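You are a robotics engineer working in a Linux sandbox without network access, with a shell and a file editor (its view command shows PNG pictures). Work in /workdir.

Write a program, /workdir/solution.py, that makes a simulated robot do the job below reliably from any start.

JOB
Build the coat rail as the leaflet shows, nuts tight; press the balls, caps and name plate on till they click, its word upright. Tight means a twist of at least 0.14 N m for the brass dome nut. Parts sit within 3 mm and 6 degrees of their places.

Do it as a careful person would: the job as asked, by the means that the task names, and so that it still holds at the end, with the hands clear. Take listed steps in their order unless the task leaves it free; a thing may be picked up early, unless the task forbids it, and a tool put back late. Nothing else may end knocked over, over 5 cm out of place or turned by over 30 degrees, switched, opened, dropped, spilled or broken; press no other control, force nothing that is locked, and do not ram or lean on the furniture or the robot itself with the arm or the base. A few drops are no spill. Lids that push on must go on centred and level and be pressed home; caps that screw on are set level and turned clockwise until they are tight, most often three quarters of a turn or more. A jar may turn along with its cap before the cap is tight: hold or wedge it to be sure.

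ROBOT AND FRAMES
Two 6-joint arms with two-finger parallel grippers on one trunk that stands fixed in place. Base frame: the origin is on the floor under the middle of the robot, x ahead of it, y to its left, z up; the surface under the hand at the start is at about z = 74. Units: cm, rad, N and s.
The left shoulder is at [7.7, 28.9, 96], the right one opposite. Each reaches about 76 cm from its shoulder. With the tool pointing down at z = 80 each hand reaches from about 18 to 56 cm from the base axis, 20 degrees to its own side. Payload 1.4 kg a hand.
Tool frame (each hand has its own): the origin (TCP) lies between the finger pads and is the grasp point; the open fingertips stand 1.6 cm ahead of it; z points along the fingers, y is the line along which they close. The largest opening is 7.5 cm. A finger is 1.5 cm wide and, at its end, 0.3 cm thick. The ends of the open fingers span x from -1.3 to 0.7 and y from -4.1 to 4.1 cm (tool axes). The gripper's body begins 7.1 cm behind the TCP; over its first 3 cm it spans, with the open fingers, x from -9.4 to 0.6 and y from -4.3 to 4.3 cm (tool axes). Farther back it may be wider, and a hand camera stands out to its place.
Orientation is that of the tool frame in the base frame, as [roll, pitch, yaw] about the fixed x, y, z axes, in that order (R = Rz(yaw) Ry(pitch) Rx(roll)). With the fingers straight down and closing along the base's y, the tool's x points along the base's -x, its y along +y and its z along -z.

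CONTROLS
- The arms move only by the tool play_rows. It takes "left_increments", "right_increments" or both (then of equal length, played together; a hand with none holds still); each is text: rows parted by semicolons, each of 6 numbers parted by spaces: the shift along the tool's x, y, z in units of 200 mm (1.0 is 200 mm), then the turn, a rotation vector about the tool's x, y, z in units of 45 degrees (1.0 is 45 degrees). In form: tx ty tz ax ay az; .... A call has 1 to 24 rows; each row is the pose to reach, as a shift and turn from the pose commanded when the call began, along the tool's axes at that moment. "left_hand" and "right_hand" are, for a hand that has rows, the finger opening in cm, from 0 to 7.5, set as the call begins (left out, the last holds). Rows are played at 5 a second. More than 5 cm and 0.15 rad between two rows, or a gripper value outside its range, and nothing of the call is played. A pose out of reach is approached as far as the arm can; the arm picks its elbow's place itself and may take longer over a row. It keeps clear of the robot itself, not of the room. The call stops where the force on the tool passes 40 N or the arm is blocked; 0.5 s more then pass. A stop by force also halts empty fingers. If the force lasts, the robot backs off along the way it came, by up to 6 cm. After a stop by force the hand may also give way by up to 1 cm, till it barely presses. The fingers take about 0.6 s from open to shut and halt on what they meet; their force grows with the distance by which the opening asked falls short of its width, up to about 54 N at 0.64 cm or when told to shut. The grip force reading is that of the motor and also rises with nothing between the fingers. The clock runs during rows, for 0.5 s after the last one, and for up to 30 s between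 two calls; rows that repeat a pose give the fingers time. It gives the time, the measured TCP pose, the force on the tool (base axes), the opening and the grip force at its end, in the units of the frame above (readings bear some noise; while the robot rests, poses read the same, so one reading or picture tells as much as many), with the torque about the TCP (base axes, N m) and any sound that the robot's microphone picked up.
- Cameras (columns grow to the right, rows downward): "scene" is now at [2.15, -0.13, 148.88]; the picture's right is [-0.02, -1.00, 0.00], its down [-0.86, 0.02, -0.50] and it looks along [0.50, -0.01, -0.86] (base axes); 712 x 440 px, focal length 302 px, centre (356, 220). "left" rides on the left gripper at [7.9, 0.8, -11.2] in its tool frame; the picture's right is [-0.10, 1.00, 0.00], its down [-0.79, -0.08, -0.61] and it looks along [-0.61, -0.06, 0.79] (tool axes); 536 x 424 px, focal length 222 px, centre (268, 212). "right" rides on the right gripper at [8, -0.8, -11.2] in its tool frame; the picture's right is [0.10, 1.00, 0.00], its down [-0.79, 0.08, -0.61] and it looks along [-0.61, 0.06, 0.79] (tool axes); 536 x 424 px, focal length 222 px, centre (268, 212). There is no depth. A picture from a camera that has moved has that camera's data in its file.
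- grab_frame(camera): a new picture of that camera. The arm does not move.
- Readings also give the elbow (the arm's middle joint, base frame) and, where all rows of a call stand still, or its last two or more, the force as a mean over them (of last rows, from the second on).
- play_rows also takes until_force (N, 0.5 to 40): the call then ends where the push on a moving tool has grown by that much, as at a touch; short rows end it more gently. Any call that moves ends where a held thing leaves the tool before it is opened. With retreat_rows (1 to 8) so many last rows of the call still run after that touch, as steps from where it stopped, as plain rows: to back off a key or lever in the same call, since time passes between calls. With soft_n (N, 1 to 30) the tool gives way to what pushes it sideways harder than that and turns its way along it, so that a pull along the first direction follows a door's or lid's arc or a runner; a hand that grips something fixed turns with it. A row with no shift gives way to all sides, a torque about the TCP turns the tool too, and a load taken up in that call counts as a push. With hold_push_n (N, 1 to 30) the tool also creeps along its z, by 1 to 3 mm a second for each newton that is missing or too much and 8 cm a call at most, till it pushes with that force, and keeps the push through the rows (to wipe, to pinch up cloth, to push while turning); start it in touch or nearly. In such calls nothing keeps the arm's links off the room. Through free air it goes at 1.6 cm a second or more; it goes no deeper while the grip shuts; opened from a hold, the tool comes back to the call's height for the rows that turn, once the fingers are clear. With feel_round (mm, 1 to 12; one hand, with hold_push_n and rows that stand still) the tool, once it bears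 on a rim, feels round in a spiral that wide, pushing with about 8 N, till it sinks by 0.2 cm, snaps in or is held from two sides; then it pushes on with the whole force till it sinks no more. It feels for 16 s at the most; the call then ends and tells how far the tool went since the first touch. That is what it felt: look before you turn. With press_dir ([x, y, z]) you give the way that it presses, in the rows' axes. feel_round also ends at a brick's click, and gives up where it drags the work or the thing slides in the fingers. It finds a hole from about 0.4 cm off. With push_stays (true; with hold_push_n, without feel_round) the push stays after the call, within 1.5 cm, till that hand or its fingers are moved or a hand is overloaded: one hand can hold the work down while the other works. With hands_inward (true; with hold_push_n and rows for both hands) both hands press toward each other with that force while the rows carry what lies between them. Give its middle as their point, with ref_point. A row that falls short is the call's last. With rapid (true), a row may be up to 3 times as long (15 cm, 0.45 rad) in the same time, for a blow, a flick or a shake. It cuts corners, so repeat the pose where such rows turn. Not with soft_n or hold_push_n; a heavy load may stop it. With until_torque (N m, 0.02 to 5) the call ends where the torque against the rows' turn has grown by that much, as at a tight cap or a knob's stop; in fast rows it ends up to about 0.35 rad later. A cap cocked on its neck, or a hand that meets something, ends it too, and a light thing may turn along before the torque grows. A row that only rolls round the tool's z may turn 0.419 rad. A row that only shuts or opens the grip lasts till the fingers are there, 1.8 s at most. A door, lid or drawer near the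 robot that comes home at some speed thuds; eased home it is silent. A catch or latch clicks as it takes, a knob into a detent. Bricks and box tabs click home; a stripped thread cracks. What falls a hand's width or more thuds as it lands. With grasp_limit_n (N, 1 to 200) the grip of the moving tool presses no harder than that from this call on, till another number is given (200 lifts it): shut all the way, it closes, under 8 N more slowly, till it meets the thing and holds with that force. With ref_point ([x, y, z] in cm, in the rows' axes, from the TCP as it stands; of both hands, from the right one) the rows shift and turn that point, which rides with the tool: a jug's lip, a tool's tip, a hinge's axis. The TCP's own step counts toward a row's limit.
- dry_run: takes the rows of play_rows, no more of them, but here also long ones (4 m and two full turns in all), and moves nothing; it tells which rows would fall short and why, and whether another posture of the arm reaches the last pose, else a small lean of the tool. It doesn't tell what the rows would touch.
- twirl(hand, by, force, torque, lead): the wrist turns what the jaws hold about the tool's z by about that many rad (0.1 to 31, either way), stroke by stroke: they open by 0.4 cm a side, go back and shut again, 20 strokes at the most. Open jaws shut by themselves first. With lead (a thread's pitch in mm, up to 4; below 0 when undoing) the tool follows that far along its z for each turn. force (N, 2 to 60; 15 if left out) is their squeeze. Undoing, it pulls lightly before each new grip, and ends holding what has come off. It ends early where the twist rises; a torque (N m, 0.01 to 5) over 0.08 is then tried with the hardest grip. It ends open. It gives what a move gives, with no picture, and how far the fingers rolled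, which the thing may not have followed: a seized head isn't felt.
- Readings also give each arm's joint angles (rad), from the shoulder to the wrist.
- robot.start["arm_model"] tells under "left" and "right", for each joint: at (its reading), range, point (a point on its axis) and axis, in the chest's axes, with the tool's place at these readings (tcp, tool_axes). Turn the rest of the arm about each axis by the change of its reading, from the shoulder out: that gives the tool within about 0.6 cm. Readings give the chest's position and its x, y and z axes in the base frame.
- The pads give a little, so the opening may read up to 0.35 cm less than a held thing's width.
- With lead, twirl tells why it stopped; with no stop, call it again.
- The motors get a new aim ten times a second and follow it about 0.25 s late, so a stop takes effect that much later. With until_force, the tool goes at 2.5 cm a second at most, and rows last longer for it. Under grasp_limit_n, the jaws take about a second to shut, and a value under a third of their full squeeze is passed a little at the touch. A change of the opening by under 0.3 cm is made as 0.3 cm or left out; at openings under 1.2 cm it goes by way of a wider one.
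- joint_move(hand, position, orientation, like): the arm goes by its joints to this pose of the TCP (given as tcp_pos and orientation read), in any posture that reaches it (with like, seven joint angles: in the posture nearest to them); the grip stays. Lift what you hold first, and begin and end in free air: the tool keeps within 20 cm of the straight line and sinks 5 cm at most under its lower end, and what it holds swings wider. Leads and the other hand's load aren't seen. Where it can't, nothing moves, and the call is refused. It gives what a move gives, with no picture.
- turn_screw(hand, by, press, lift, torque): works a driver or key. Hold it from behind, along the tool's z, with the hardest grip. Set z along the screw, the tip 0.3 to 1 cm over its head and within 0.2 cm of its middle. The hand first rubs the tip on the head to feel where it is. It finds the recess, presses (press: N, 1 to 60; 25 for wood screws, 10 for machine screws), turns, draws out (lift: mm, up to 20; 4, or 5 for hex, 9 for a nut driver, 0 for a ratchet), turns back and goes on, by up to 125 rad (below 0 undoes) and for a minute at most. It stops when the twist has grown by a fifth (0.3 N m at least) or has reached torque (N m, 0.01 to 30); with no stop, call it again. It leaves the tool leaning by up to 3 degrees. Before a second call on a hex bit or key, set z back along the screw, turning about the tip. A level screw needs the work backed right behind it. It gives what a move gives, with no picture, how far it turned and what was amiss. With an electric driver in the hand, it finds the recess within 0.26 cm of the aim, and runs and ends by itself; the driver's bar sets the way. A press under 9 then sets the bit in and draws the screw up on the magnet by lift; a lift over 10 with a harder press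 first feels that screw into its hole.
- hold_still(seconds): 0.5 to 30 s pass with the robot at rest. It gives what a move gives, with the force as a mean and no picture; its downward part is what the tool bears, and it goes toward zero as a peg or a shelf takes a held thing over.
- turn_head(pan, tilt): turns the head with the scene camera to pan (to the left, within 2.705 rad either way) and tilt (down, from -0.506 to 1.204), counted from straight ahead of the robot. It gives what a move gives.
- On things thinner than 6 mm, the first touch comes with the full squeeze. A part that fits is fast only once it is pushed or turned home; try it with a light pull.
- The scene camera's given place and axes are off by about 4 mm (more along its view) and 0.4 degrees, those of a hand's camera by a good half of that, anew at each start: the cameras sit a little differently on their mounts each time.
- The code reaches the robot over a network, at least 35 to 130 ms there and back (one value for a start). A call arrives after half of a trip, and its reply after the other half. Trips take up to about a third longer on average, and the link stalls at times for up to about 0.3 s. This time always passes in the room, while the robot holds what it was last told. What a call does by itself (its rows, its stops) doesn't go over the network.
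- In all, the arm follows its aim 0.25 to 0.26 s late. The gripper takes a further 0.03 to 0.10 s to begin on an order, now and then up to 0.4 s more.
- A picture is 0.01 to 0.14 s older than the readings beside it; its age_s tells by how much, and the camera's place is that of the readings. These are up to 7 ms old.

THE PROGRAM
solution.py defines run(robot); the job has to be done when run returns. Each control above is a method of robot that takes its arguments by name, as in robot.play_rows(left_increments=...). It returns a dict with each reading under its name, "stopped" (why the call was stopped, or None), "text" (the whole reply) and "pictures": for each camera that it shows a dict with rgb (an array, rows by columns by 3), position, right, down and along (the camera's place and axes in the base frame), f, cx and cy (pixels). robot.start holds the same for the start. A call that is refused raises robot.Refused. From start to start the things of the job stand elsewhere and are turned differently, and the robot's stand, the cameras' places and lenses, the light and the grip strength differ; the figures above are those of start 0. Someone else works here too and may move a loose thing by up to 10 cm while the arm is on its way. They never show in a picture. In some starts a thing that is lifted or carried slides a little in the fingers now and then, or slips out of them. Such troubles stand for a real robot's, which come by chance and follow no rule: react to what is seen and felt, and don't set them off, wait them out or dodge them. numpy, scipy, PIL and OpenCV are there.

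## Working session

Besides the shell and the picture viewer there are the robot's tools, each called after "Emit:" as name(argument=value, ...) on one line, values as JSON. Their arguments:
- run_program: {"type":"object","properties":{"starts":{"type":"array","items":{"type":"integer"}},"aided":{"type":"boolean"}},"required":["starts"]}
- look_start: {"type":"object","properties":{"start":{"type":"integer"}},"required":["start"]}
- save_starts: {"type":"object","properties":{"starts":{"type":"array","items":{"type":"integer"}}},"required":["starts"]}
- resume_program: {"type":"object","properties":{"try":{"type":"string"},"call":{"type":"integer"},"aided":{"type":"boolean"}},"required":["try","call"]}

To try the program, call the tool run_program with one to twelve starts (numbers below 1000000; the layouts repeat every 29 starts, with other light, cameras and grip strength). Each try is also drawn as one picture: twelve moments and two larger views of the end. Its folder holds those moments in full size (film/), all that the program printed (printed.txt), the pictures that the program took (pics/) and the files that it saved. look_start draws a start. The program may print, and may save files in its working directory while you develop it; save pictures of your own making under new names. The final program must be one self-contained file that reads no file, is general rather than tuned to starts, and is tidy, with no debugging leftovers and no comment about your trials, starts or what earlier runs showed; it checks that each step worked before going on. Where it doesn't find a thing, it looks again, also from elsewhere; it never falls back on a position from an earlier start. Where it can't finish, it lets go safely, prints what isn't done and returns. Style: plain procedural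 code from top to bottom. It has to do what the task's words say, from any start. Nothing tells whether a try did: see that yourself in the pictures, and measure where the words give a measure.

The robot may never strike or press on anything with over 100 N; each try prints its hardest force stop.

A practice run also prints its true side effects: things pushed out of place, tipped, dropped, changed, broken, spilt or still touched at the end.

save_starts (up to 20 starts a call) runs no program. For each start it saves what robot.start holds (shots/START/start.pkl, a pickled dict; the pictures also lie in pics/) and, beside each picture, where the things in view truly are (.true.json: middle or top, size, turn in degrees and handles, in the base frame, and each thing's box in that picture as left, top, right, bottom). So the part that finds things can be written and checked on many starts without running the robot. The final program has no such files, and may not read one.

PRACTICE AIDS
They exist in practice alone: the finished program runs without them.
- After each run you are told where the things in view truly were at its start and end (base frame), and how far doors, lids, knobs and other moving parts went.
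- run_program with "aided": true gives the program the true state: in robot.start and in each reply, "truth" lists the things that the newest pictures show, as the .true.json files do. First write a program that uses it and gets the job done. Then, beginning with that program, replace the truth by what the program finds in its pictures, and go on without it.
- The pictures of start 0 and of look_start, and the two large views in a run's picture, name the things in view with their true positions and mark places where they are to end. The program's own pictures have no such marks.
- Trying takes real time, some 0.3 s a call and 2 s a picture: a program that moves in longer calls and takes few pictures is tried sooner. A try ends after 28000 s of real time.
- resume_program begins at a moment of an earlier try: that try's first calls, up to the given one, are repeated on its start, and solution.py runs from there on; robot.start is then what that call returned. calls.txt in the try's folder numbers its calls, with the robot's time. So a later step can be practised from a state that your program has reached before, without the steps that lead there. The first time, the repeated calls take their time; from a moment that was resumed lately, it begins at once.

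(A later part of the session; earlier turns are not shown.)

```bash
cd /workdir/dev; cat m1_base.py m1b_shapes.py
```

```text
"""Builds the coat rail: back plates, hooks, nuts, balls, caps and name plate.

The arms' readings are off by millimetres and degrees, so the program first
calibrates both arms from their own cameras.  Every part is then found with
the head camera, measured with a hand camera just before it is taken, turned
upright on the table where need be, fitted by feel and checked by sight.
Lengths are in cm, angles in rad, forces in N.
"""
from types import SimpleNamespace

import cv2
import numpy as np
from scipy import sparse
from scipy.optimize import least_squares, minimize
from scipy.spatial.transform import Rotation

cv2.setNumThreads(1)

# Everything that the program knows about the robot and the table.
W = SimpleNamespace()

TABLE = 74.0
UP = np.array([0.0, 0.0, 1.0])
SIDE = {"left": 1, "right": -1}


class Trouble(Exception):
    """A step did not work."""


# ---------------------------------------------------------------- geometry

def rot(axis, angle):
    """Rotation matrices about a coordinate axis."""
    angle = np.asarray(angle, float)
    i, j = (axis + 1) % 3, (axis + 2) % 3
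    m = np.zeros(angle.shape + (3, 3))
    m[..., axis, axis] = 1
    m[..., i, i] = m[..., j, j] = np.cos(angle)
    m[..., j, i] = np.sin(angle)
    m[..., i, j] = -m[..., j, i]
    return m


def turn(vector):
    return Rotation.from_rotvec(vector).as_matrix()


def turn_of(matrix):
    return Rotation.from_matrix(matrix).as_rotvec()


def pose(position=(0, 0, 0), axes=np.eye(3)):
    """4 x 4 poses from positions and axes (either may be a stack)."""
    position, axes = np.asarray(position, float), np.asarray(axes, float)
    t = np.zeros(np.broadcast_shapes(position.shape[:-1], axes.shape[:-2]) + (4, 4))
    t[..., :3, :3], t[..., :3, 3], t[..., 3, 3] = axes, position, 1
    return t


def inverse(t):
    axes = np.swapaxes(t[..., :3, :3], -1, -2)
    return pose(-(axes @ t[..., :3, 3:])[..., 0], axes)


def apply(t, points):
    """Points of a pose's own frame, in the outer frame."""
    points = np.asarray(points, float)
    if points.ndim == 1:
        return t[..., :3, :3] @ points + t[..., :3, 3]
    return points @ np.swapaxes(t[..., :3, :3], -1, -2) + t[..., None, :3, 3]


def shifted(t, by):
    """A pose moved along the base axes."""
    return pose(t[..., :3, 3] + by, t[..., :3, :3])


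def unit(v):
    return v / (np.linalg.norm(v, axis=-1, keepdims=True) + 1e-12)


def wrap(angle):
    return (angle + np.pi) % (2 * np.pi) - np.pi


def yaw_of(t):
    return np.arctan2(t[..., 1, 0], t[..., 0, 0])


def pointing(yaw, pitch=0.0, lean=0.0):
    """Tool axes: fingers down, facing yaw, pitched that way and leant sideways."""
    return rot(2, yaw) @ rot(1, -np.asarray(pitch)) @ rot(0, lean) @ np.diag([-1.0, 1, -1])


# -------------------------------------------------------------- kinematics
# Joints: azimuth, shoulder, elbow, wrist pitch, wrist lean, wrist roll.

UPPER_ARM, FOREARM, WRIST, HAND = 26.4, np.array([-6, 0, 24.5]), 7.4, np.array([4.4, 0, 16.63])
LOWEST = np.array([-2.4, -0.7, 0.4, -1.5, -1.2, -2.0])
HIGHEST = np.array([2.4, 1.9, 2.7, 1.5, 1.2, 2.0])
# Where a hand's camera sits in the tool frame, before calibration.
MOUNT = {"left": pose([7.95, 0.78, -11.21], turn([-0.4965, -0.548, 1.6012])),
         "right": pose([7.95, -0.78, -11.21], turn([-0.533, -0.4838, 1.415]))}


def arm_base(hand):
    return np.array([6.0, 30.0 * SIDE[hand], 96.0])


def forward(hand, q):
    axes = rot(2, q[..., 0])
    p = arm_base(hand) + axes @ [2.0, 0, 0]
    for joint, link in ((1, UPPER_ARM * UP), (2, FOREARM), (3, WRIST * UP)):
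        axes = axes @ rot(1, q[..., joint])
        p = p + axes @ link
    axes = axes @ rot(0, q[..., 4]) @ rot(2, q[..., 5])
    return pose(p + axes @ HAND, axes)


def backward(hand, t):
    """Joint angles for tool poses; the elbow reads 0 where they are out of reach."""
    w = apply(t, -HAND) - arm_base(hand)
    azimuth = np.arctan2(w[..., 1], w[..., 0])
    m = rot(2, -azimuth) @ t[..., :3, :3]
    pitch = np.arctan2(m[..., 0, 2], m[..., 2, 2]) % (2 * np.pi)
    x = np.hypot(w[..., 0], w[..., 1]) - 2 - WRIST * np.sin(pitch)
    z = w[..., 2] - WRIST * np.cos(pitch)
    fore = np.linalg.norm(FOREARM)
    cosine = (x * x + z * z - UPPER_ARM ** 2 - fore ** 2) / (2 * UPPER_ARM * fore)
    bend = np.arccos(np.clip(cosine, -1, 1))
    shoulder = np.arctan2(x, z) - np.arctan2(fore * np.sin(bend), UPPER_ARM + fore * np.cos(bend))
    elbow = bend + np.arctan2(-FOREARM[0], FOREARM[2])
    return np.stack([azimuth, shoulder, np.where(cosine < 1, elbow, 0), pitch - shoulder - elbow,
                     -np.arcsin(np.clip(m[..., 1, 2], -1, 1)),
                     np.arctan2(m[..., 1, 0], m[..., 1, 1])], -1)


def sag(q):
    """How far the links hang beyond their motors under their own weight."""
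    upper, fore, wrist = np.moveaxis(np.cumsum(q[..., 1:4], -1), -1, 0)
    ahead = (rot(1, wrist) @ rot(0, q[..., 4]))[..., 2]
    load4 = 0.73 * np.sin(wrist) + 0.71 * ahead[..., 0]
    load3 = load4 + 4.57 * np.sin(fore) - 1.12 * np.cos(fore)
    load = np.stack([0 * upper, load3 + 7.75 * np.sin(upper), load3, load4,
                     -0.71 * ahead[..., 1] * np.cos(wrist), 0 * upper], -1)
    return np.radians(load * [0, 0.04, 0.06, 0.36, 0.7, 0]
                      + np.tanh(20 * load) * [0, 0.18, 0.08, 0.105, 0.055, 0])


def true_pose(hand, q, errors=None):
    """The tool's true pose at these motor angles.

    An arm's errors are 6 joint offsets, the shift of its base, and the shift
    and turn of its camera."""
    errors = W.errors[hand] if errors is None else errors
    return shifted(forward(hand, q + errors[:6] + sag(q)), errors[6:9])


def mount(hand, errors=None):
    errors = W.errors[hand] if errors is None else errors
    return shifted(MOUNT[hand] @ pose(axes=turn(errors[12:15])), errors[9:12])


def motors_for(hand, t):
    q = backward(hand, shifted(t, -W.errors[hand][6:9])) - W.errors[hand][:6]
    return q - sag(q)


def joint_room(q):
    """The least distance of the joints from their ends; below 0 is out of reach."""
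    return np.minimum(q - LOWEST, HIGHEST - q).min(-1)


def read_pose(hand):
    axes = Rotation.from_euler("xyz", W.reply[hand + "_orientation"]).as_matrix()
    return pose(W.reply[hand + "_tcp_pos"], axes)


def motors(hand):
    return backward(hand, read_pose(hand))


def tool(hand):
    return true_pose(hand, motors(hand))


def force(hand):
    return np.array(W.reply[hand + "_contact_force"], float)


def gap(hand):
    return W.reply[hand + "_finger_gap"]


# ------------------------------------------------------------------ motion

def steps_between(poses):
    """Shift and turn from each pose of a path to the next."""
    shift = np.linalg.norm(np.diff(poses[:, :3, 3], axis=0), axis=1)
    return shift, Rotation.from_matrix((inverse(poses[:-1]) @ poses[1:])[:, :3, :3]).magnitude()


def line(start, end, step=1.0, swing=0.1):
    """Poses on the straight way from one to the other, without the first."""
    shift, spin = end[:3, 3] - start[:3, 3], turn_of(end[:3, :3] @ start[:3, :3].T)
    n = int(max(np.linalg.norm(shift) / step, np.linalg.norm(spin) / swing) + 0.999) or 1
    part = np.arange(1, n + 1)[:, None] / n
    return pose(start[:3, 3] + part * shift, turn(part * spin) @ start[:3, :3])


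def play(hand, path, opening=None, free=True, **options):
    """Plays true tool poses as rows.  Returns whether all of them were played.

    W.aim holds the pose that the motors were last told.  After a move through
    free air it is drawn toward the reading, so that repeating a pose closes in
    on it."""
    rows = forward(hand, motors_for(hand, np.asarray(path)))
    shift, spin = steps_between(np.concatenate([W.aim[hand][None], rows]))
    most = 0.44 if options.get("rapid") else 0.145
    if shift.max() > 4.8 or spin.max() > most:
        ends = zip([W.aim[hand]] + list(rows), rows)
        rows = np.concatenate([line(a, b, 4.8, most) for a, b in ends])
    if opening is not None:
        options[hand + "_hand"] = float(np.clip(opening, 0, 7.5))
    for first in range(0, len(rows), 24):
        batch = rows[first:first + 24]
        local = inverse(W.aim[hand]) @ batch
        numbers = np.c_[local[:, :3, 3] / 20, turn_of(local[:, :3, :3]) / (np.pi / 4)]
        options[hand + "_increments"] = ";".join(" ".join("%.5f" % x for x in row) for row in numbers)
        W.reply = W.robot.play_rows(**options)
        options.pop(hand + "_hand", None)
        if W.reply["stopped"] or "out of reach" in W.reply["text"]:
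            W.aim[hand] = read_pose(hand)
            return False
        W.aim[hand] = batch[-1]
    if free:
        reading = read_pose(hand)
        spin = turn_of(reading[:3, :3] @ W.aim[hand][:3, :3].T)
        W.aim[hand] = pose((W.aim[hand][:3, 3] + reading[:3, 3]) / 2, turn(spin / 2) @ W.aim[hand][:3, :3])
    return True


def aimed(hand):
    """The true pose that the hand was last sent to."""
    return true_pose(hand, backward(hand, W.aim[hand]))


def settle(hand, target, within=0.06, point=(0, 0, 0), tries=6):
    """Repeats a pose in free air till a point of the tool rests that near its place."""
    for _ in range(tries):
        if np.linalg.norm((apply(tool(hand), point) - apply(target, point)) * [1, 1, 0.6]) < within:
            break
        play(hand, [target])


def parking(hand):
    """A pose that leaves the head's view free.  A wall stands close on the right."""
    yaw, out = (1.6, 32) if hand == "left" else (-0.45, 22)
    return pose(arm_base(hand) + rot(2, yaw) @ [out, 0, 2], pointing(yaw, 0.1))


def begin(robot):
    W.robot, W.reply = robot, robot.start
    W.errors = {hand: np.zeros(15) for hand in SIDE}
    W.aim = {hand: read_pose(hand) for hand in SIDE}
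    W.head_error = np.zeros(6)
    W.parts, W.fitted, W.held, W.working = [], [], None, None


# ------------------------------------------------------------------ shapes
# A shape is a list of convex pieces, each given by its corners.

def lathe(profile, at=(0, 0, 0), n=20):
    """A round piece from its (radius, height) profile."""
    around = np.linspace(0, 2 * np.pi, n, endpoint=False)
    return np.array([(r * np.cos(a), r * np.sin(a), z) for r, z in profile for a in around]) + at


def slab(half_x, half_y, low, high, radius=0.0, at=(0, 0, 0)):
    """A box whose upright edges are rounded."""
    corner = lathe([(radius, low), (radius, high)], n=16 if radius else 1)
    return np.concatenate([corner + [sx * (half_x - radius), sy * (half_y - radius), 0]
                           for sx in (1, -1) for sy in (1, -1)]) + at


def tube(spine, radius):
    """Pieces of a round rod that bends in the xz plane."""
    spine = np.asarray(spine, float)
    along = np.gradient(spine, axis=0)
    rings = [lathe([(radius, 0)], n=12) @ rot(1, np.arctan2(d[0], d[2])).T + p for p, d in zip(spine, along)]
    return [np.r_[a, b] for a, b in zip(rings, rings[1:])]


# A finger, level by level from its tip: z, least x, thickness.  Its other edge runs along FINGER_EDGE.
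FINGER = np.array([[1.6, -0.9, 0.2], [1.2, -1.3, 0.27], [0, -2.2, 0.5], [-1.2, -3.2, 0.9], [-2.6, -4.5, 1.5],
                   [-3.8, -6.0, 2.2], [-4.8, -8.0, 2.8], [-5.5, -9.4, 3.3], [-7.0, -9.4, 3.3]])
FINGER_EDGE = 0.7


def finger_shape(opening):
    levels = [np.array([(x, opening / 2 + y, z) for x in (least, FINGER_EDGE) for y in (0, thick)])
              for z, least, thick in FINGER]
    return [np.r_[a, b] * [1, side, 1] for a, b in zip(levels, levels[1:]) for side in (1, -1)]


# Every part's frame has its origin on the underside, and in the finished rail
# the rail's axes: x away from the robot, y along the rail, z up.
HOOK_TIP = np.array([-4.28, 0, 6.0])
HOOK_SPINE = [(-4.05, 0, 0.58), (-4.85, 0, 0.58), (-5.46, 0, 0.85), (-6.04, 0, 1.6), (-6.23, 0, 2.5),
              (-6.0, 0, 3.4), (-5.38, 0, 4.1), (-4.58, 0, 4.8), (-4.28, 0, 5.45)]
HOOK_PIN = lathe([(0.25, 0), (0.25, 0.75)], HOOK_TIP)
SHAPES = {
    "plate": [slab(3.88, 1.68, 0, 0.4, 0.65)],
    "hook": [slab(3.24, 0.9, 0, 0.43, 0.55, (-1.75, 0, 0)), *tube(HOOK_SPINE, 0.46),
             lathe([(0.46, -0.6), (0.6, -0.15), (0.6, 0)], HOOK_TIP)],
    "nut": [lathe([(1.06, 0), (1.06, 1.07), (0.84, 1.4), (0.27, 1.7)])],
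    "ball": [lathe([(0.62, 0), (1.1, 0.43), (1.1, 1.35), (0.9, 1.72), (0.45, 2.0)])],
    "cap": [lathe([(1.03, 0), (1.03, 0.88), (0.78, 1.15)])],
    "name": [slab(1.3, 2.77, 0, 1.0)]}
ROUND = ("nut", "ball", "cap")
MIDDLE = {kind: (np.concatenate(shape).min(0) + np.concatenate(shape).max(0)) / 2 for kind, shape in SHAPES.items()}
# The ways in which a part lies still, the upright one first.
RESTS = {"plate": [np.eye(3)],
         "hook": [np.eye(3), rot(0, 1.65), rot(0, -1.65)],
         "name": [np.eye(3), rot(1, np.pi), rot(1, np.pi / 2), rot(1, -np.pi / 2)],
         **{kind: [np.eye(3), rot(1, np.pi / 2), rot(1, -np.pi / 2), rot(1, np.pi)] for kind in ROUND}}

# The frames of the fixtures lie in the middle of their tops.
RAIL_TOP, STATIONS, STUD_X, PIN_X, SCREWS = 76.6, (14.5, 6.5, -6.5, -14.5), 1.7, -0.7, (19.25, -19.25)
STUD = lathe([(0.26, 0), (0.26, 1.48), (0.18, 1.58)])
PIN = lathe([(0.23, 0), (0.23, 0.95), (0.15, 1.05)])
SCREW = lathe([(0.5, 0), (0.5, 0.46)])
CLIP = slab(0.45, 1.96, 0, 0.38)
STEEL = ([STUD + [STUD_X, y, 0] for y in STATIONS] + [PIN + [PIN_X, y, 0] for y in STATIONS]
         + [SCREW + [0, y, 0] for y in SCREWS] + [CLIP])
# Half sizes of the table top, the rail's jig, the plates' rack and the caps' peg board.
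TOP, JIG, RACK, BOARD = (41.5, 80.0), (6.7, 23.0), (4.0, 14.7), (10.65, 8.05)
FIXTURES = {
    "table": [slab(*TOP, -9, 0), slab(90, 5, -9, 90, at=(0, -85.5, 0))],
    "rail": [slab(5, 21.15, -3, 0), slab(*JIG, -3, -2), slab(4, 22.8, -3, -0.6),
             *(slab(6.7, 3.5, -3, -0.6, at=(0, y, 0)) for y in (16.9, -16.9)), *STEEL],
    "rack": [slab(*RACK, -1, 0), *(slab(0.38, 14.5, -1, 0.9, at=(x, 0, 0)) for x in (2.45, -2.45))],
    "board": [slab(*BOARD, -1, 0), *(slab(0.6, 0.6, -1, 1.0, at=(5.35 * x, 5.35 * y, 0))
                                     for x in (-1.5, -0.5, 0.5, 1.5) for y in (-1, 0, 1))]}
# The leaflet leans back from its lower edge.
SHEET = np.array([[0, 21, 0], [0, -21, 0], [14.85, -21, 25.7], [14.85, 21, 25.7]])
# The platform that the arms stand on, in the base frame.
PLATFORM = slab(18, 44, 60, 89.5, at=(-2, 0, 0))
```

```bash
cd /workdir/dev; cat m2_vision.py m3_calib.py m4_colour.py m5_fit.py
```

```text
# ---------------------------------------------------------------- pictures

GRIPPER_OUTLINE = np.array([[90, 424], [78, 285], [190, 166], [350, 166], [480, 295], [460, 424]])


def head_pose(view, error):
    return pose(view.given[:3, 3] + error[:3], turn(error[3:]) @ view.given[:3, :3])


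def grab(camera):
    """A new picture with its camera's true pose."""
    picture = W.robot.grab_frame(camera=camera)["pictures"][camera]
    view = SimpleNamespace(camera=camera, rgb=picture["rgb"], f=picture["f"],
                           centre=np.array([picture["cx"], picture["cy"]]) - 0.5)
    if camera == "scene":
        axes = Rotation.from_matrix(np.c_[picture["right"], picture["down"], picture["along"]])
        view.given = pose(picture["position"], axes.as_matrix())
        view.pose = head_pose(view, W.head_error)
        view.arms = [[arm_base(hand), W.reply[hand + "_elbow"], *apply(tool(hand), [-HAND - WRIST * UP, -HAND / 3])]
                     for hand in SIDE]
    else:
        view.q, view.gap = motors(camera), gap(camera)
        view.tool = true_pose(camera, view.q)
        view.pose = view.tool @ mount(camera)
    return view


def project(view, points):
    """Pixel places of points; those behind the camera land far outside."""
    local = (np.asarray(points, float) - view.pose[:3, 3]) @ view.pose[:3, :3]
    depth = local[..., 2:]
    return np.where(depth > 1, local[..., :2] / np.maximum(depth, 1) * view.f + view.centre, -999.0)


def rays(view, pixels):
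    flat = (np.asarray(pixels, float) - view.centre) / view.f
    return unit(flat @ view.pose[:3, :2].T + view.pose[:3, 2])


def at_height(view, pixels, z):
    """Where the rays of these pixels meet a level plane."""
    ray, origin = rays(view, pixels), view.pose[:3, 3]
    return origin + ray * ((z - origin[2]) / np.minimum(ray[..., 2], -1e-3))[..., None]


def sample(image, pixels, method=cv2.INTER_LINEAR):
    """The image's values at these pixel places, 0 outside it."""
    pixels = np.asarray(pixels, np.float32)
    if not pixels.size:
        return np.zeros(pixels.shape[:-1] + image.shape[2:], image.dtype)
    values = cv2.remap(image, pixels.reshape(-1, pixels.shape[-2], 2), None, method)
    return values.reshape(pixels.shape[:-1] + image.shape[2:])


def level_grid(frame, half_x, half_y, step):
    """Points of a frame's xy plane, with x along the rows and y along the columns."""
    x, y = np.meshgrid(np.arange(-half_x, half_x + step / 2, step),
                       np.arange(-half_y, half_y + step / 2, step), indexing="ij")
    return frame[:3, 3] + x[..., None] * frame[:3, 0] + y[..., None] * frame[:3, 1]


def unhidden(view):
    """Mask of the pixels that the hand's own gripper cannot cover."""
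    mask = np.ones(view.rgb.shape[:2], np.uint8)
    if view.camera != "scene":
        cv2.fillPoly(mask, [GRIPPER_OUTLINE], 0)
    return mask


# ------------------------------------------------------------- calibration

def table_features(view, sift):
    """Features of a picture, found where it is redrawn as if seen from above."""
    origin = view.pose[:3, 3]
    if view.camera == "scene":
        grid = level_grid(pose([W.rail[0, 3] - 4, W.rail[1, 3] - 10, TABLE + 1]), 22, 44, 0.1)
    else:
        ahead = unit(view.pose[:3, 2] * [1, 1, 0])
        grid = level_grid(pose(np.r_[origin[:2] + 8 * ahead[:2], TABLE + 1]), 26, 26, 0.1)
    pixels = project(view, grid)
    flat = sample(cv2.cvtColor(view.rgb, cv2.COLOR_RGB2GRAY), pixels, cv2.INTER_CUBIC)
    steep = np.linalg.norm((grid - origin)[..., :2], axis=-1) < 1.9 * (origin[2] - TABLE)
    mask = cv2.erode(sample(unhidden(view), pixels, cv2.INTER_NEAREST) * steep, np.ones((9, 9), np.uint8))
    found = {k.pt: k for k in sift.detect(flat, mask) if 2.2 < k.size < 20}
    found = sorted(found.values(), key=lambda k: -k.response)[:600]
    if len(found) < 10:
        return None
    for k in found:
        k.angle = 0
    found, marks = sift.compute(flat, found)
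    places = grid[0, 0] + np.array([(k.pt[1], k.pt[0], 0) for k in found]) * 0.1
    return SimpleNamespace(places=places, flat=(project(view, places) - view.centre) / view.f,
                           marks=np.sqrt(marks / (marks.sum(1, keepdims=True) + 1)))


def feature_tracks(features):
    """Groups of (picture, feature) that show one and the same spot."""
    parent = {}

    def root(key):
        while parent.setdefault(key, key) != key:
            key = parent[key]
        return key

    for i, a in enumerate(features):
        for j, b in enumerate(features[:i]):
            if a is None or b is None:
                continue
            likeness = a.marks @ b.marks.T
            for axis in (0, 1):
                likeness *= np.abs(a.places[:, None, axis] - b.places[:, axis]) < 5
            mine, theirs = np.arange(len(likeness)), likeness.argmax(1)
            best = likeness[mine, theirs]
            good = (likeness.argmax(0)[theirs] == mine) & (best > 0.9)
            likeness[mine, theirs] = 0
            good &= 1 - best < 0.6 * (1 - likeness.max(1))
            if good.sum() < 12:
                continue
            mine, theirs = mine[good], theirs[good]
            _, fits = cv2.findEssentialMat(a.flat[mine], b.flat[theirs], np.eye(3), cv2.USAC_FAST, 0.99, 0.004, 200)
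            if fits is not None and fits.sum() >= 10:
                for m, t in zip(mine[fits[:, 0] > 0], theirs[fits[:, 0] > 0]):
                    parent[root((i, m))] = root((j, t))
    groups = {}
    for key in list(parent):
        groups.setdefault(root(key), []).append(key)
    return [g for g in groups.values() if 3 <= len(g) == len({i for i, _ in g})]


def camera_poses(views, x):
    """The cameras' poses for the unknowns x: both arms' errors, then six for each picture."""
    own = x[30:].reshape(-1, 6)
    poses = np.zeros((len(views), 4, 4))
    for hand, errors in zip(SIDE, x[:30].reshape(2, 15)):
        mine = [i for i, v in enumerate(views) if v.camera == hand]
        q = np.array([views[i].q for i in mine]) + own[mine]
        poses[mine] = true_pose(hand, q, errors) @ mount(hand, errors)
    poses[0] = head_pose(views[0], own[0])
    return poses


def pose_slopes(views, x):
    """How every camera shifts and turns with each unknown."""
    poses, n = camera_poses(views, x), len(views)
    slopes = np.zeros((n, 6, len(x)))
    for j in range(36):
        which = np.full(n, j) if j < 30 else np.arange(j, len(x), 6)
        nudged = x.copy()
        nudged[which] += 1e-5
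        moved = camera_poses(views, nudged)
        spin = turn_of(moved[:, :3, :3] @ np.swapaxes(poses[:, :3, :3], 1, 2))
        slopes[np.arange(n), :, which] = np.c_[moved[:, :3, 3] - poses[:, :3, 3], spin] / 1e-5
    return poses, slopes.reshape(6 * n, -1)


def adjust_bundle(views):
    """Finds the errors of the arms and the head from pictures of the table.

    The first picture is the head's.  Returns whether both hands' pictures agree well."""
    sift = cv2.SIFT_create(contrastThreshold=0.008, edgeThreshold=8)
    features = [table_features(view, sift) for view in views]
    tracks = feature_tracks(features)
    if len(tracks) < 60:
        return False
    shot = np.array([i for track in tracks for i, _ in track])
    spot = np.array([k for k, track in enumerate(tracks) for _ in track])
    seen = np.array([features[i].flat[m] for track in tracks for i, m in track])
    points = np.array([np.mean([features[i].places[m] for i, m in track], 0) for track in tracks])
    focal = np.array([v.f for v in views])[shot, None]
    n = 6 * len(views)
    arm = [0.01, 0.01, 0.01, 0.06, 0.06, 0.06] + [1.2] * 3 + [0.22] * 3 + [0.003] * 3
    play_in_gears = [0.002, 0.0006, 0.0006, 0.0009, 0.001, 0.001]
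    stiffness = np.array(arm * 2 + [0.4] * 3 + [0.007] * 3 + play_in_gears * (len(views) - 1)) ** -2.0
    x = np.r_[W.errors["left"], W.errors["right"], W.head_error, np.zeros(n - 6)]
    rows = np.repeat(np.arange(2 * len(shot)), 9)
    columns = np.repeat(np.c_[shot[:, None] * 6 + np.arange(6), n + spot[:, None] * 3 + np.arange(3)], 2, 0)
    for step in range(24):
        poses, slopes = pose_slopes(views, x)
        reach = points[spot] - poses[shot, :3, 3]
        local = np.einsum("nji,nj->ni", poses[shot, :3, :3], reach)
        flat = local[:, :2] / local[:, 2:]
        miss = (flat - seen) * focal
        size = np.linalg.norm(miss, axis=1)
        weight = (1 + (size / max(0.4, 20 * 0.6 ** step)) ** 2) ** -0.5 / 0.3
        by_point = np.concatenate([np.broadcast_to(np.eye(2), (len(shot), 2, 2)), -flat[..., None]], 2)
        by_point = (by_point * (focal / local[:, 2:])[..., None]) @ np.swapaxes(poses[shot, :3, :3], 1, 2)
        blocks = np.concatenate([-by_point, np.cross(by_point, reach[:, None]), by_point], 2)
        jacobian = sparse.csr_matrix(((blocks * weight[:, None, None]).ravel(), (rows, columns.ravel())))
        # Spots on bare surfaces are held to their known heights, the others only loosely.
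        if step % 8 == 0:
            views[0].pose = poses[0]
            heights = bare_height(views[0], points)
        bare = np.isfinite(heights)
        off = (points[:, 2:] - np.where(bare, heights, TABLE + 1)[:, None]) * UP
        hold = np.full(points.shape, 1e-2)
        hold[:, 2] = np.where(bare, 1 / (0.08 ** 2 + 2 * off[:, 2] ** 2), 0.05)
        normal = (jacobian.T @ jacobian + sparse.diags(np.r_[np.zeros(n), hold.ravel()])).tocsr()
        pull = jacobian.T @ (miss * weight[:, None]).ravel() + np.r_[np.zeros(n), (hold * off).ravel()]
        cross, inner = normal[:n, n:], normal[n:, n:].tobsr((3, 3))
        inner.data = np.linalg.inv(inner.data)
        reduced = (normal[:n, :n] - cross @ inner @ cross.T).toarray()
        change = -np.linalg.solve(slopes.T @ reduced @ slopes + np.diag(stiffness),
                                  slopes.T @ (pull[:n] - cross @ (inner @ pull[n:])) + stiffness * x)
        x = x + change
        points = points - (inner @ (pull[n:] + cross.T @ (slopes @ change))).reshape(-1, 3)
    W.errors = dict(zip(SIDE, x[:30].reshape(2, 15)))
    W.head_error = x[30:36]
    for view, t in zip(views, camera_poses(views, x)):
        view.pose = t
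    counts = np.bincount(shot[size < 1], minlength=len(views))
    note("bundle", len(tracks), [(int((heights == h).sum()), np.median(off[heights == h, 2]).round(2)) for h in np.unique(heights[bare])], counts, np.median(size), x[:15], x[15:30], x[30:36])
    return all(sum(c >= 15 for v, c in zip(views, counts) if v.camera == hand) >= 9 for hand in SIDE)


# ----------------------------------------------------------------- colours

PLATES = ("red", "yellow", "green", "blue")


def ramp(x, low, high):
    return np.clip((x - low) / (high - low), 0, 1)


def table_colour(view):
    """The picture's colour of the grey table top."""
    centre = [48, 10, TABLE] if view.camera == "scene" else view.pose[:3, 3] * [1, 1, 0] + [5, 0, TABLE]
    pixels = project(view, level_grid(pose(centre), 20, 45, 0.7))
    seen = sample(unhidden(view), pixels, cv2.INTER_NEAREST) > 0
    rgb = sample(view.rgb, pixels)[seen].astype(float)
    top = rgb.max(1)
    return np.median(rgb[(top - rgb.min(1) < 0.22 * top) & (top > 65) & (top < 175)], 0)


def balanced(view):
    """The picture with white as neutral and the table's brightness as 1."""
    return (view.rgb / (table_colour(view) * [1.075, 1.03, 1])).astype(np.float32)


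def likeness(kind, rgb):
    """How well balanced colours suit a material, from 0 to 1."""
    hue, strength, value = np.moveaxis(cv2.cvtColor(rgb.reshape(1, -1, 3), cv2.COLOR_RGB2HSV).reshape(rgb.shape), -1, 0)
    if kind == "table":
        return ramp(strength, 0.2, 0.14) * ramp(np.abs(value - 1), 0.35, 0.25) * ramp(rgb[..., 2] - rgb[..., 0], 0, 0.03)
    if kind in ("ball", "name"):
        return ramp(strength, 0.2, 0.1) * ramp(value, 1.15, 1.4)
    if kind == "steel":
        return ramp(strength, 0.3, 0.18) * ramp(value, 0.3, 0.5)
    if kind == "hook":
        return ramp(value, 0.7, 0.35) * ramp(strength * value, 0.2, 0.12)
    middle, width, least = {"wood": (31, 6, 0.12), "nut": (44, 10, 0.2), "cap": (18, 9, 0.3), "red": (0, 12, 0.25),
                            "yellow": (44, 8, 0.25), "green": (126, 40, 0.2), "blue": (217, 25, 0.3)}[kind]
    return ramp(np.abs((hue - middle + 180) % 360 - 180), width + 1.5, width - 1.5) * ramp(strength, least, least + 0.1)


# -------------------------------------------------------- fitting outlines

def contour(view, shape, t, spacing=2.0):
    """Spots on a shape's outline: its own points there, their pixels and the outward normals."""
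    points, normals, edges = [shape[0][:0]], [np.zeros((0, 2))], []
    for piece in shape:
        pixels = project(view, apply(t, piece[:, :3]))
        if pixels.min() < -300 or pixels.max() > 1000:
            continue
        order = cv2.convexHull(pixels.astype(np.float32), returnPoints=False)[:, 0]
        order = np.r_[order, order[0]]
        sides = np.diff(pixels[order], axis=0)
        ends = np.r_[0, np.cumsum(np.hypot(*sides.T) + 1e-9)]
        at = np.arange(0.5, ends[-1] / spacing) * spacing
        k = np.searchsorted(ends, at) - 1
        share = ((at - ends[k]) / (ends[k + 1] - ends[k]))[:, None]
        outward = unit(sides @ [[0, -1], [1, 0]])
        points.append(piece[order[k]] * (1 - share) + piece[order[k + 1]] * share)
        normals.append(outward[k])
        edges.append((outward, (outward * pixels[order[:-1]]).sum(1)))
    points, normals = np.concatenate(points), np.concatenate(normals)
    pixels = project(view, apply(t, points[:, :3]))
    keep = sample(view.free, pixels, cv2.INTER_NEAREST) > 0
    for outward, limit in edges if len(edges) > 1 else []:
        keep &= ((pixels + 0.7 * normals) @ outward.T - limit).max(1) > 0
    return points[keep], pixels[keep], normals[keep]


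def paint(view, shape, t, margin=0):
    """Mask of the pixels that a shape covers."""
    mask = np.zeros(view.rgb.shape[:2], np.uint8)
    for piece in shape:
        pixels = project(view, apply(t, piece))
        if pixels.min() > -900:
            cv2.fillConvexPoly(mask, cv2.convexHull(np.round(pixels).astype(np.int32)), 1)
    return cv2.dilate(mask, np.ones((2 * margin + 1,) * 2, np.uint8))


def prepare(view):
    """Adds the balanced colours, and the mask of what the robot leaves free."""
    view.colours = balanced(view)
    view.free = np.pad(np.ones(np.subtract(view.rgb.shape[:2], 6), np.uint8), 3)
    if view.camera != "scene":
        view.free &= 1 - paint(view, finger_shape(view.gap), view.tool, 3)
    else:
        cube = slab(4.5, 4.5, -4.5, 4.5, 4)
        links = [np.r_[cube + a, cube + b] for joints in view.arms for a, b in zip(joints, joints[1:])]
        view.free &= 1 - paint(view, links, np.eye(4))
    return view


def edge_scores(view, material, pixels, normals, reach):
    """How much each offset along the normals looks like the material's border, from 0 to 1."""
    n = int(2 * reach)
    colours = sample(view.colours, pixels[:, None] + np.arange(-n - 6, n + 7)[:, None] / 2 * normals[:, None])
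    tones = colours @ np.array([[0.3, 1.2, -1.5], [0.4, 0, 3], [0.3, -1.2, -1.5]], np.float32)
    step = np.linalg.norm(tones[:, 8:-4] - tones[:, 4:-8], axis=-1)
    step = (step / (0.1 + cv2.dilate(step, np.ones((1, 9))))) ** 2
    like = cv2.blur(likeness(material, colours), (3, 1))
    inside, outside = like[:, 2:-10], like[:, 10:-2]
    return np.arange(-n, n + 1) / 2, step * np.clip(0.25 + 0.75 * inside - 0.5 * outside, 0, 1).astype(np.float32)


def fit(views, models, t, spread, reaches=(6, 3, 2.5), axes=np.eye(3), slack=0.002):
    """Moves a pose till its models' outlines lie on the pictures' edges.

    models lists (material, shape); spread is how far the pose may be off along
    and about the axes.  The first joint's backlash lets each picture be off by
    the angle slack.  Returns the pose and how well it fits in each picture."""
    middle = apply(t, np.concatenate([piece for _, shape in models for piece in shape]).mean(0))
    stiffness = np.r_[spread, np.full(len(views), slack + 1e-6)] ** -2.0
    x = np.zeros(len(stiffness))

    def moved(swivel=0.0, pivot=np.zeros(3)):
        own = pose(middle + axes @ x[:3], turn(axes @ x[3:6])) @ shifted(t, -middle)
        return pose(pivot, rot(2, -swivel)) @ shifted(own, -pivot)

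    for reach in reaches:
        slopes, scores, owners = [], [], []
        for i, view in enumerate(views):
            pivot = arm_base(view.camera) if view.camera in SIDE else np.zeros(3)
            now = moved(x[6 + i], pivot)
            for material, shape in models:
                points, pixels, normals = contour(view, shape, now)
                if len(points):
                    points = apply(now, points)
                    depth = (points - view.pose[:3, 3]) @ view.pose[:3, 2]
                    slope = np.c_[normals * view.f, -((pixels - view.centre) * normals).sum(1)]
                    slope = slope @ view.pose[:3, :3].T / depth[:, None]
                    swivel = np.outer(np.cross(slope, points - pivot)[:, 2], np.eye(len(views))[i])
                    slopes.append(np.c_[slope @ axes, np.cross(points - middle, slope) @ axes, swivel])
                    offsets, score = edge_scores(view, material, pixels, normals, reach)
                    scores.append(score)
                    owners += [i] * len(score)
        if not slopes:
            return t, np.zeros(len(views))
        slopes, scores, change = np.concatenate(slopes), np.concatenate(scores), 0 * x
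        for blur in np.geomspace(reach / 2, max(reach / 6, 0.7), 10):
            weights = scores * np.exp(-0.5 * ((offsets - (slopes @ change)[:, None]) / blur) ** 2) / blur
            change = np.linalg.solve(slopes.T * weights.sum(1) @ slopes + np.diag(stiffness),
                                     slopes.T @ (weights @ offsets) - stiffness * x)
        x = x + change
    found = sample(scores, np.c_[2 * (slopes @ change - offsets[0]), np.arange(len(scores))])
    return moved(), np.bincount(owners, found, len(views)) / (np.bincount(owners, minlength=len(views)) + 5)
```

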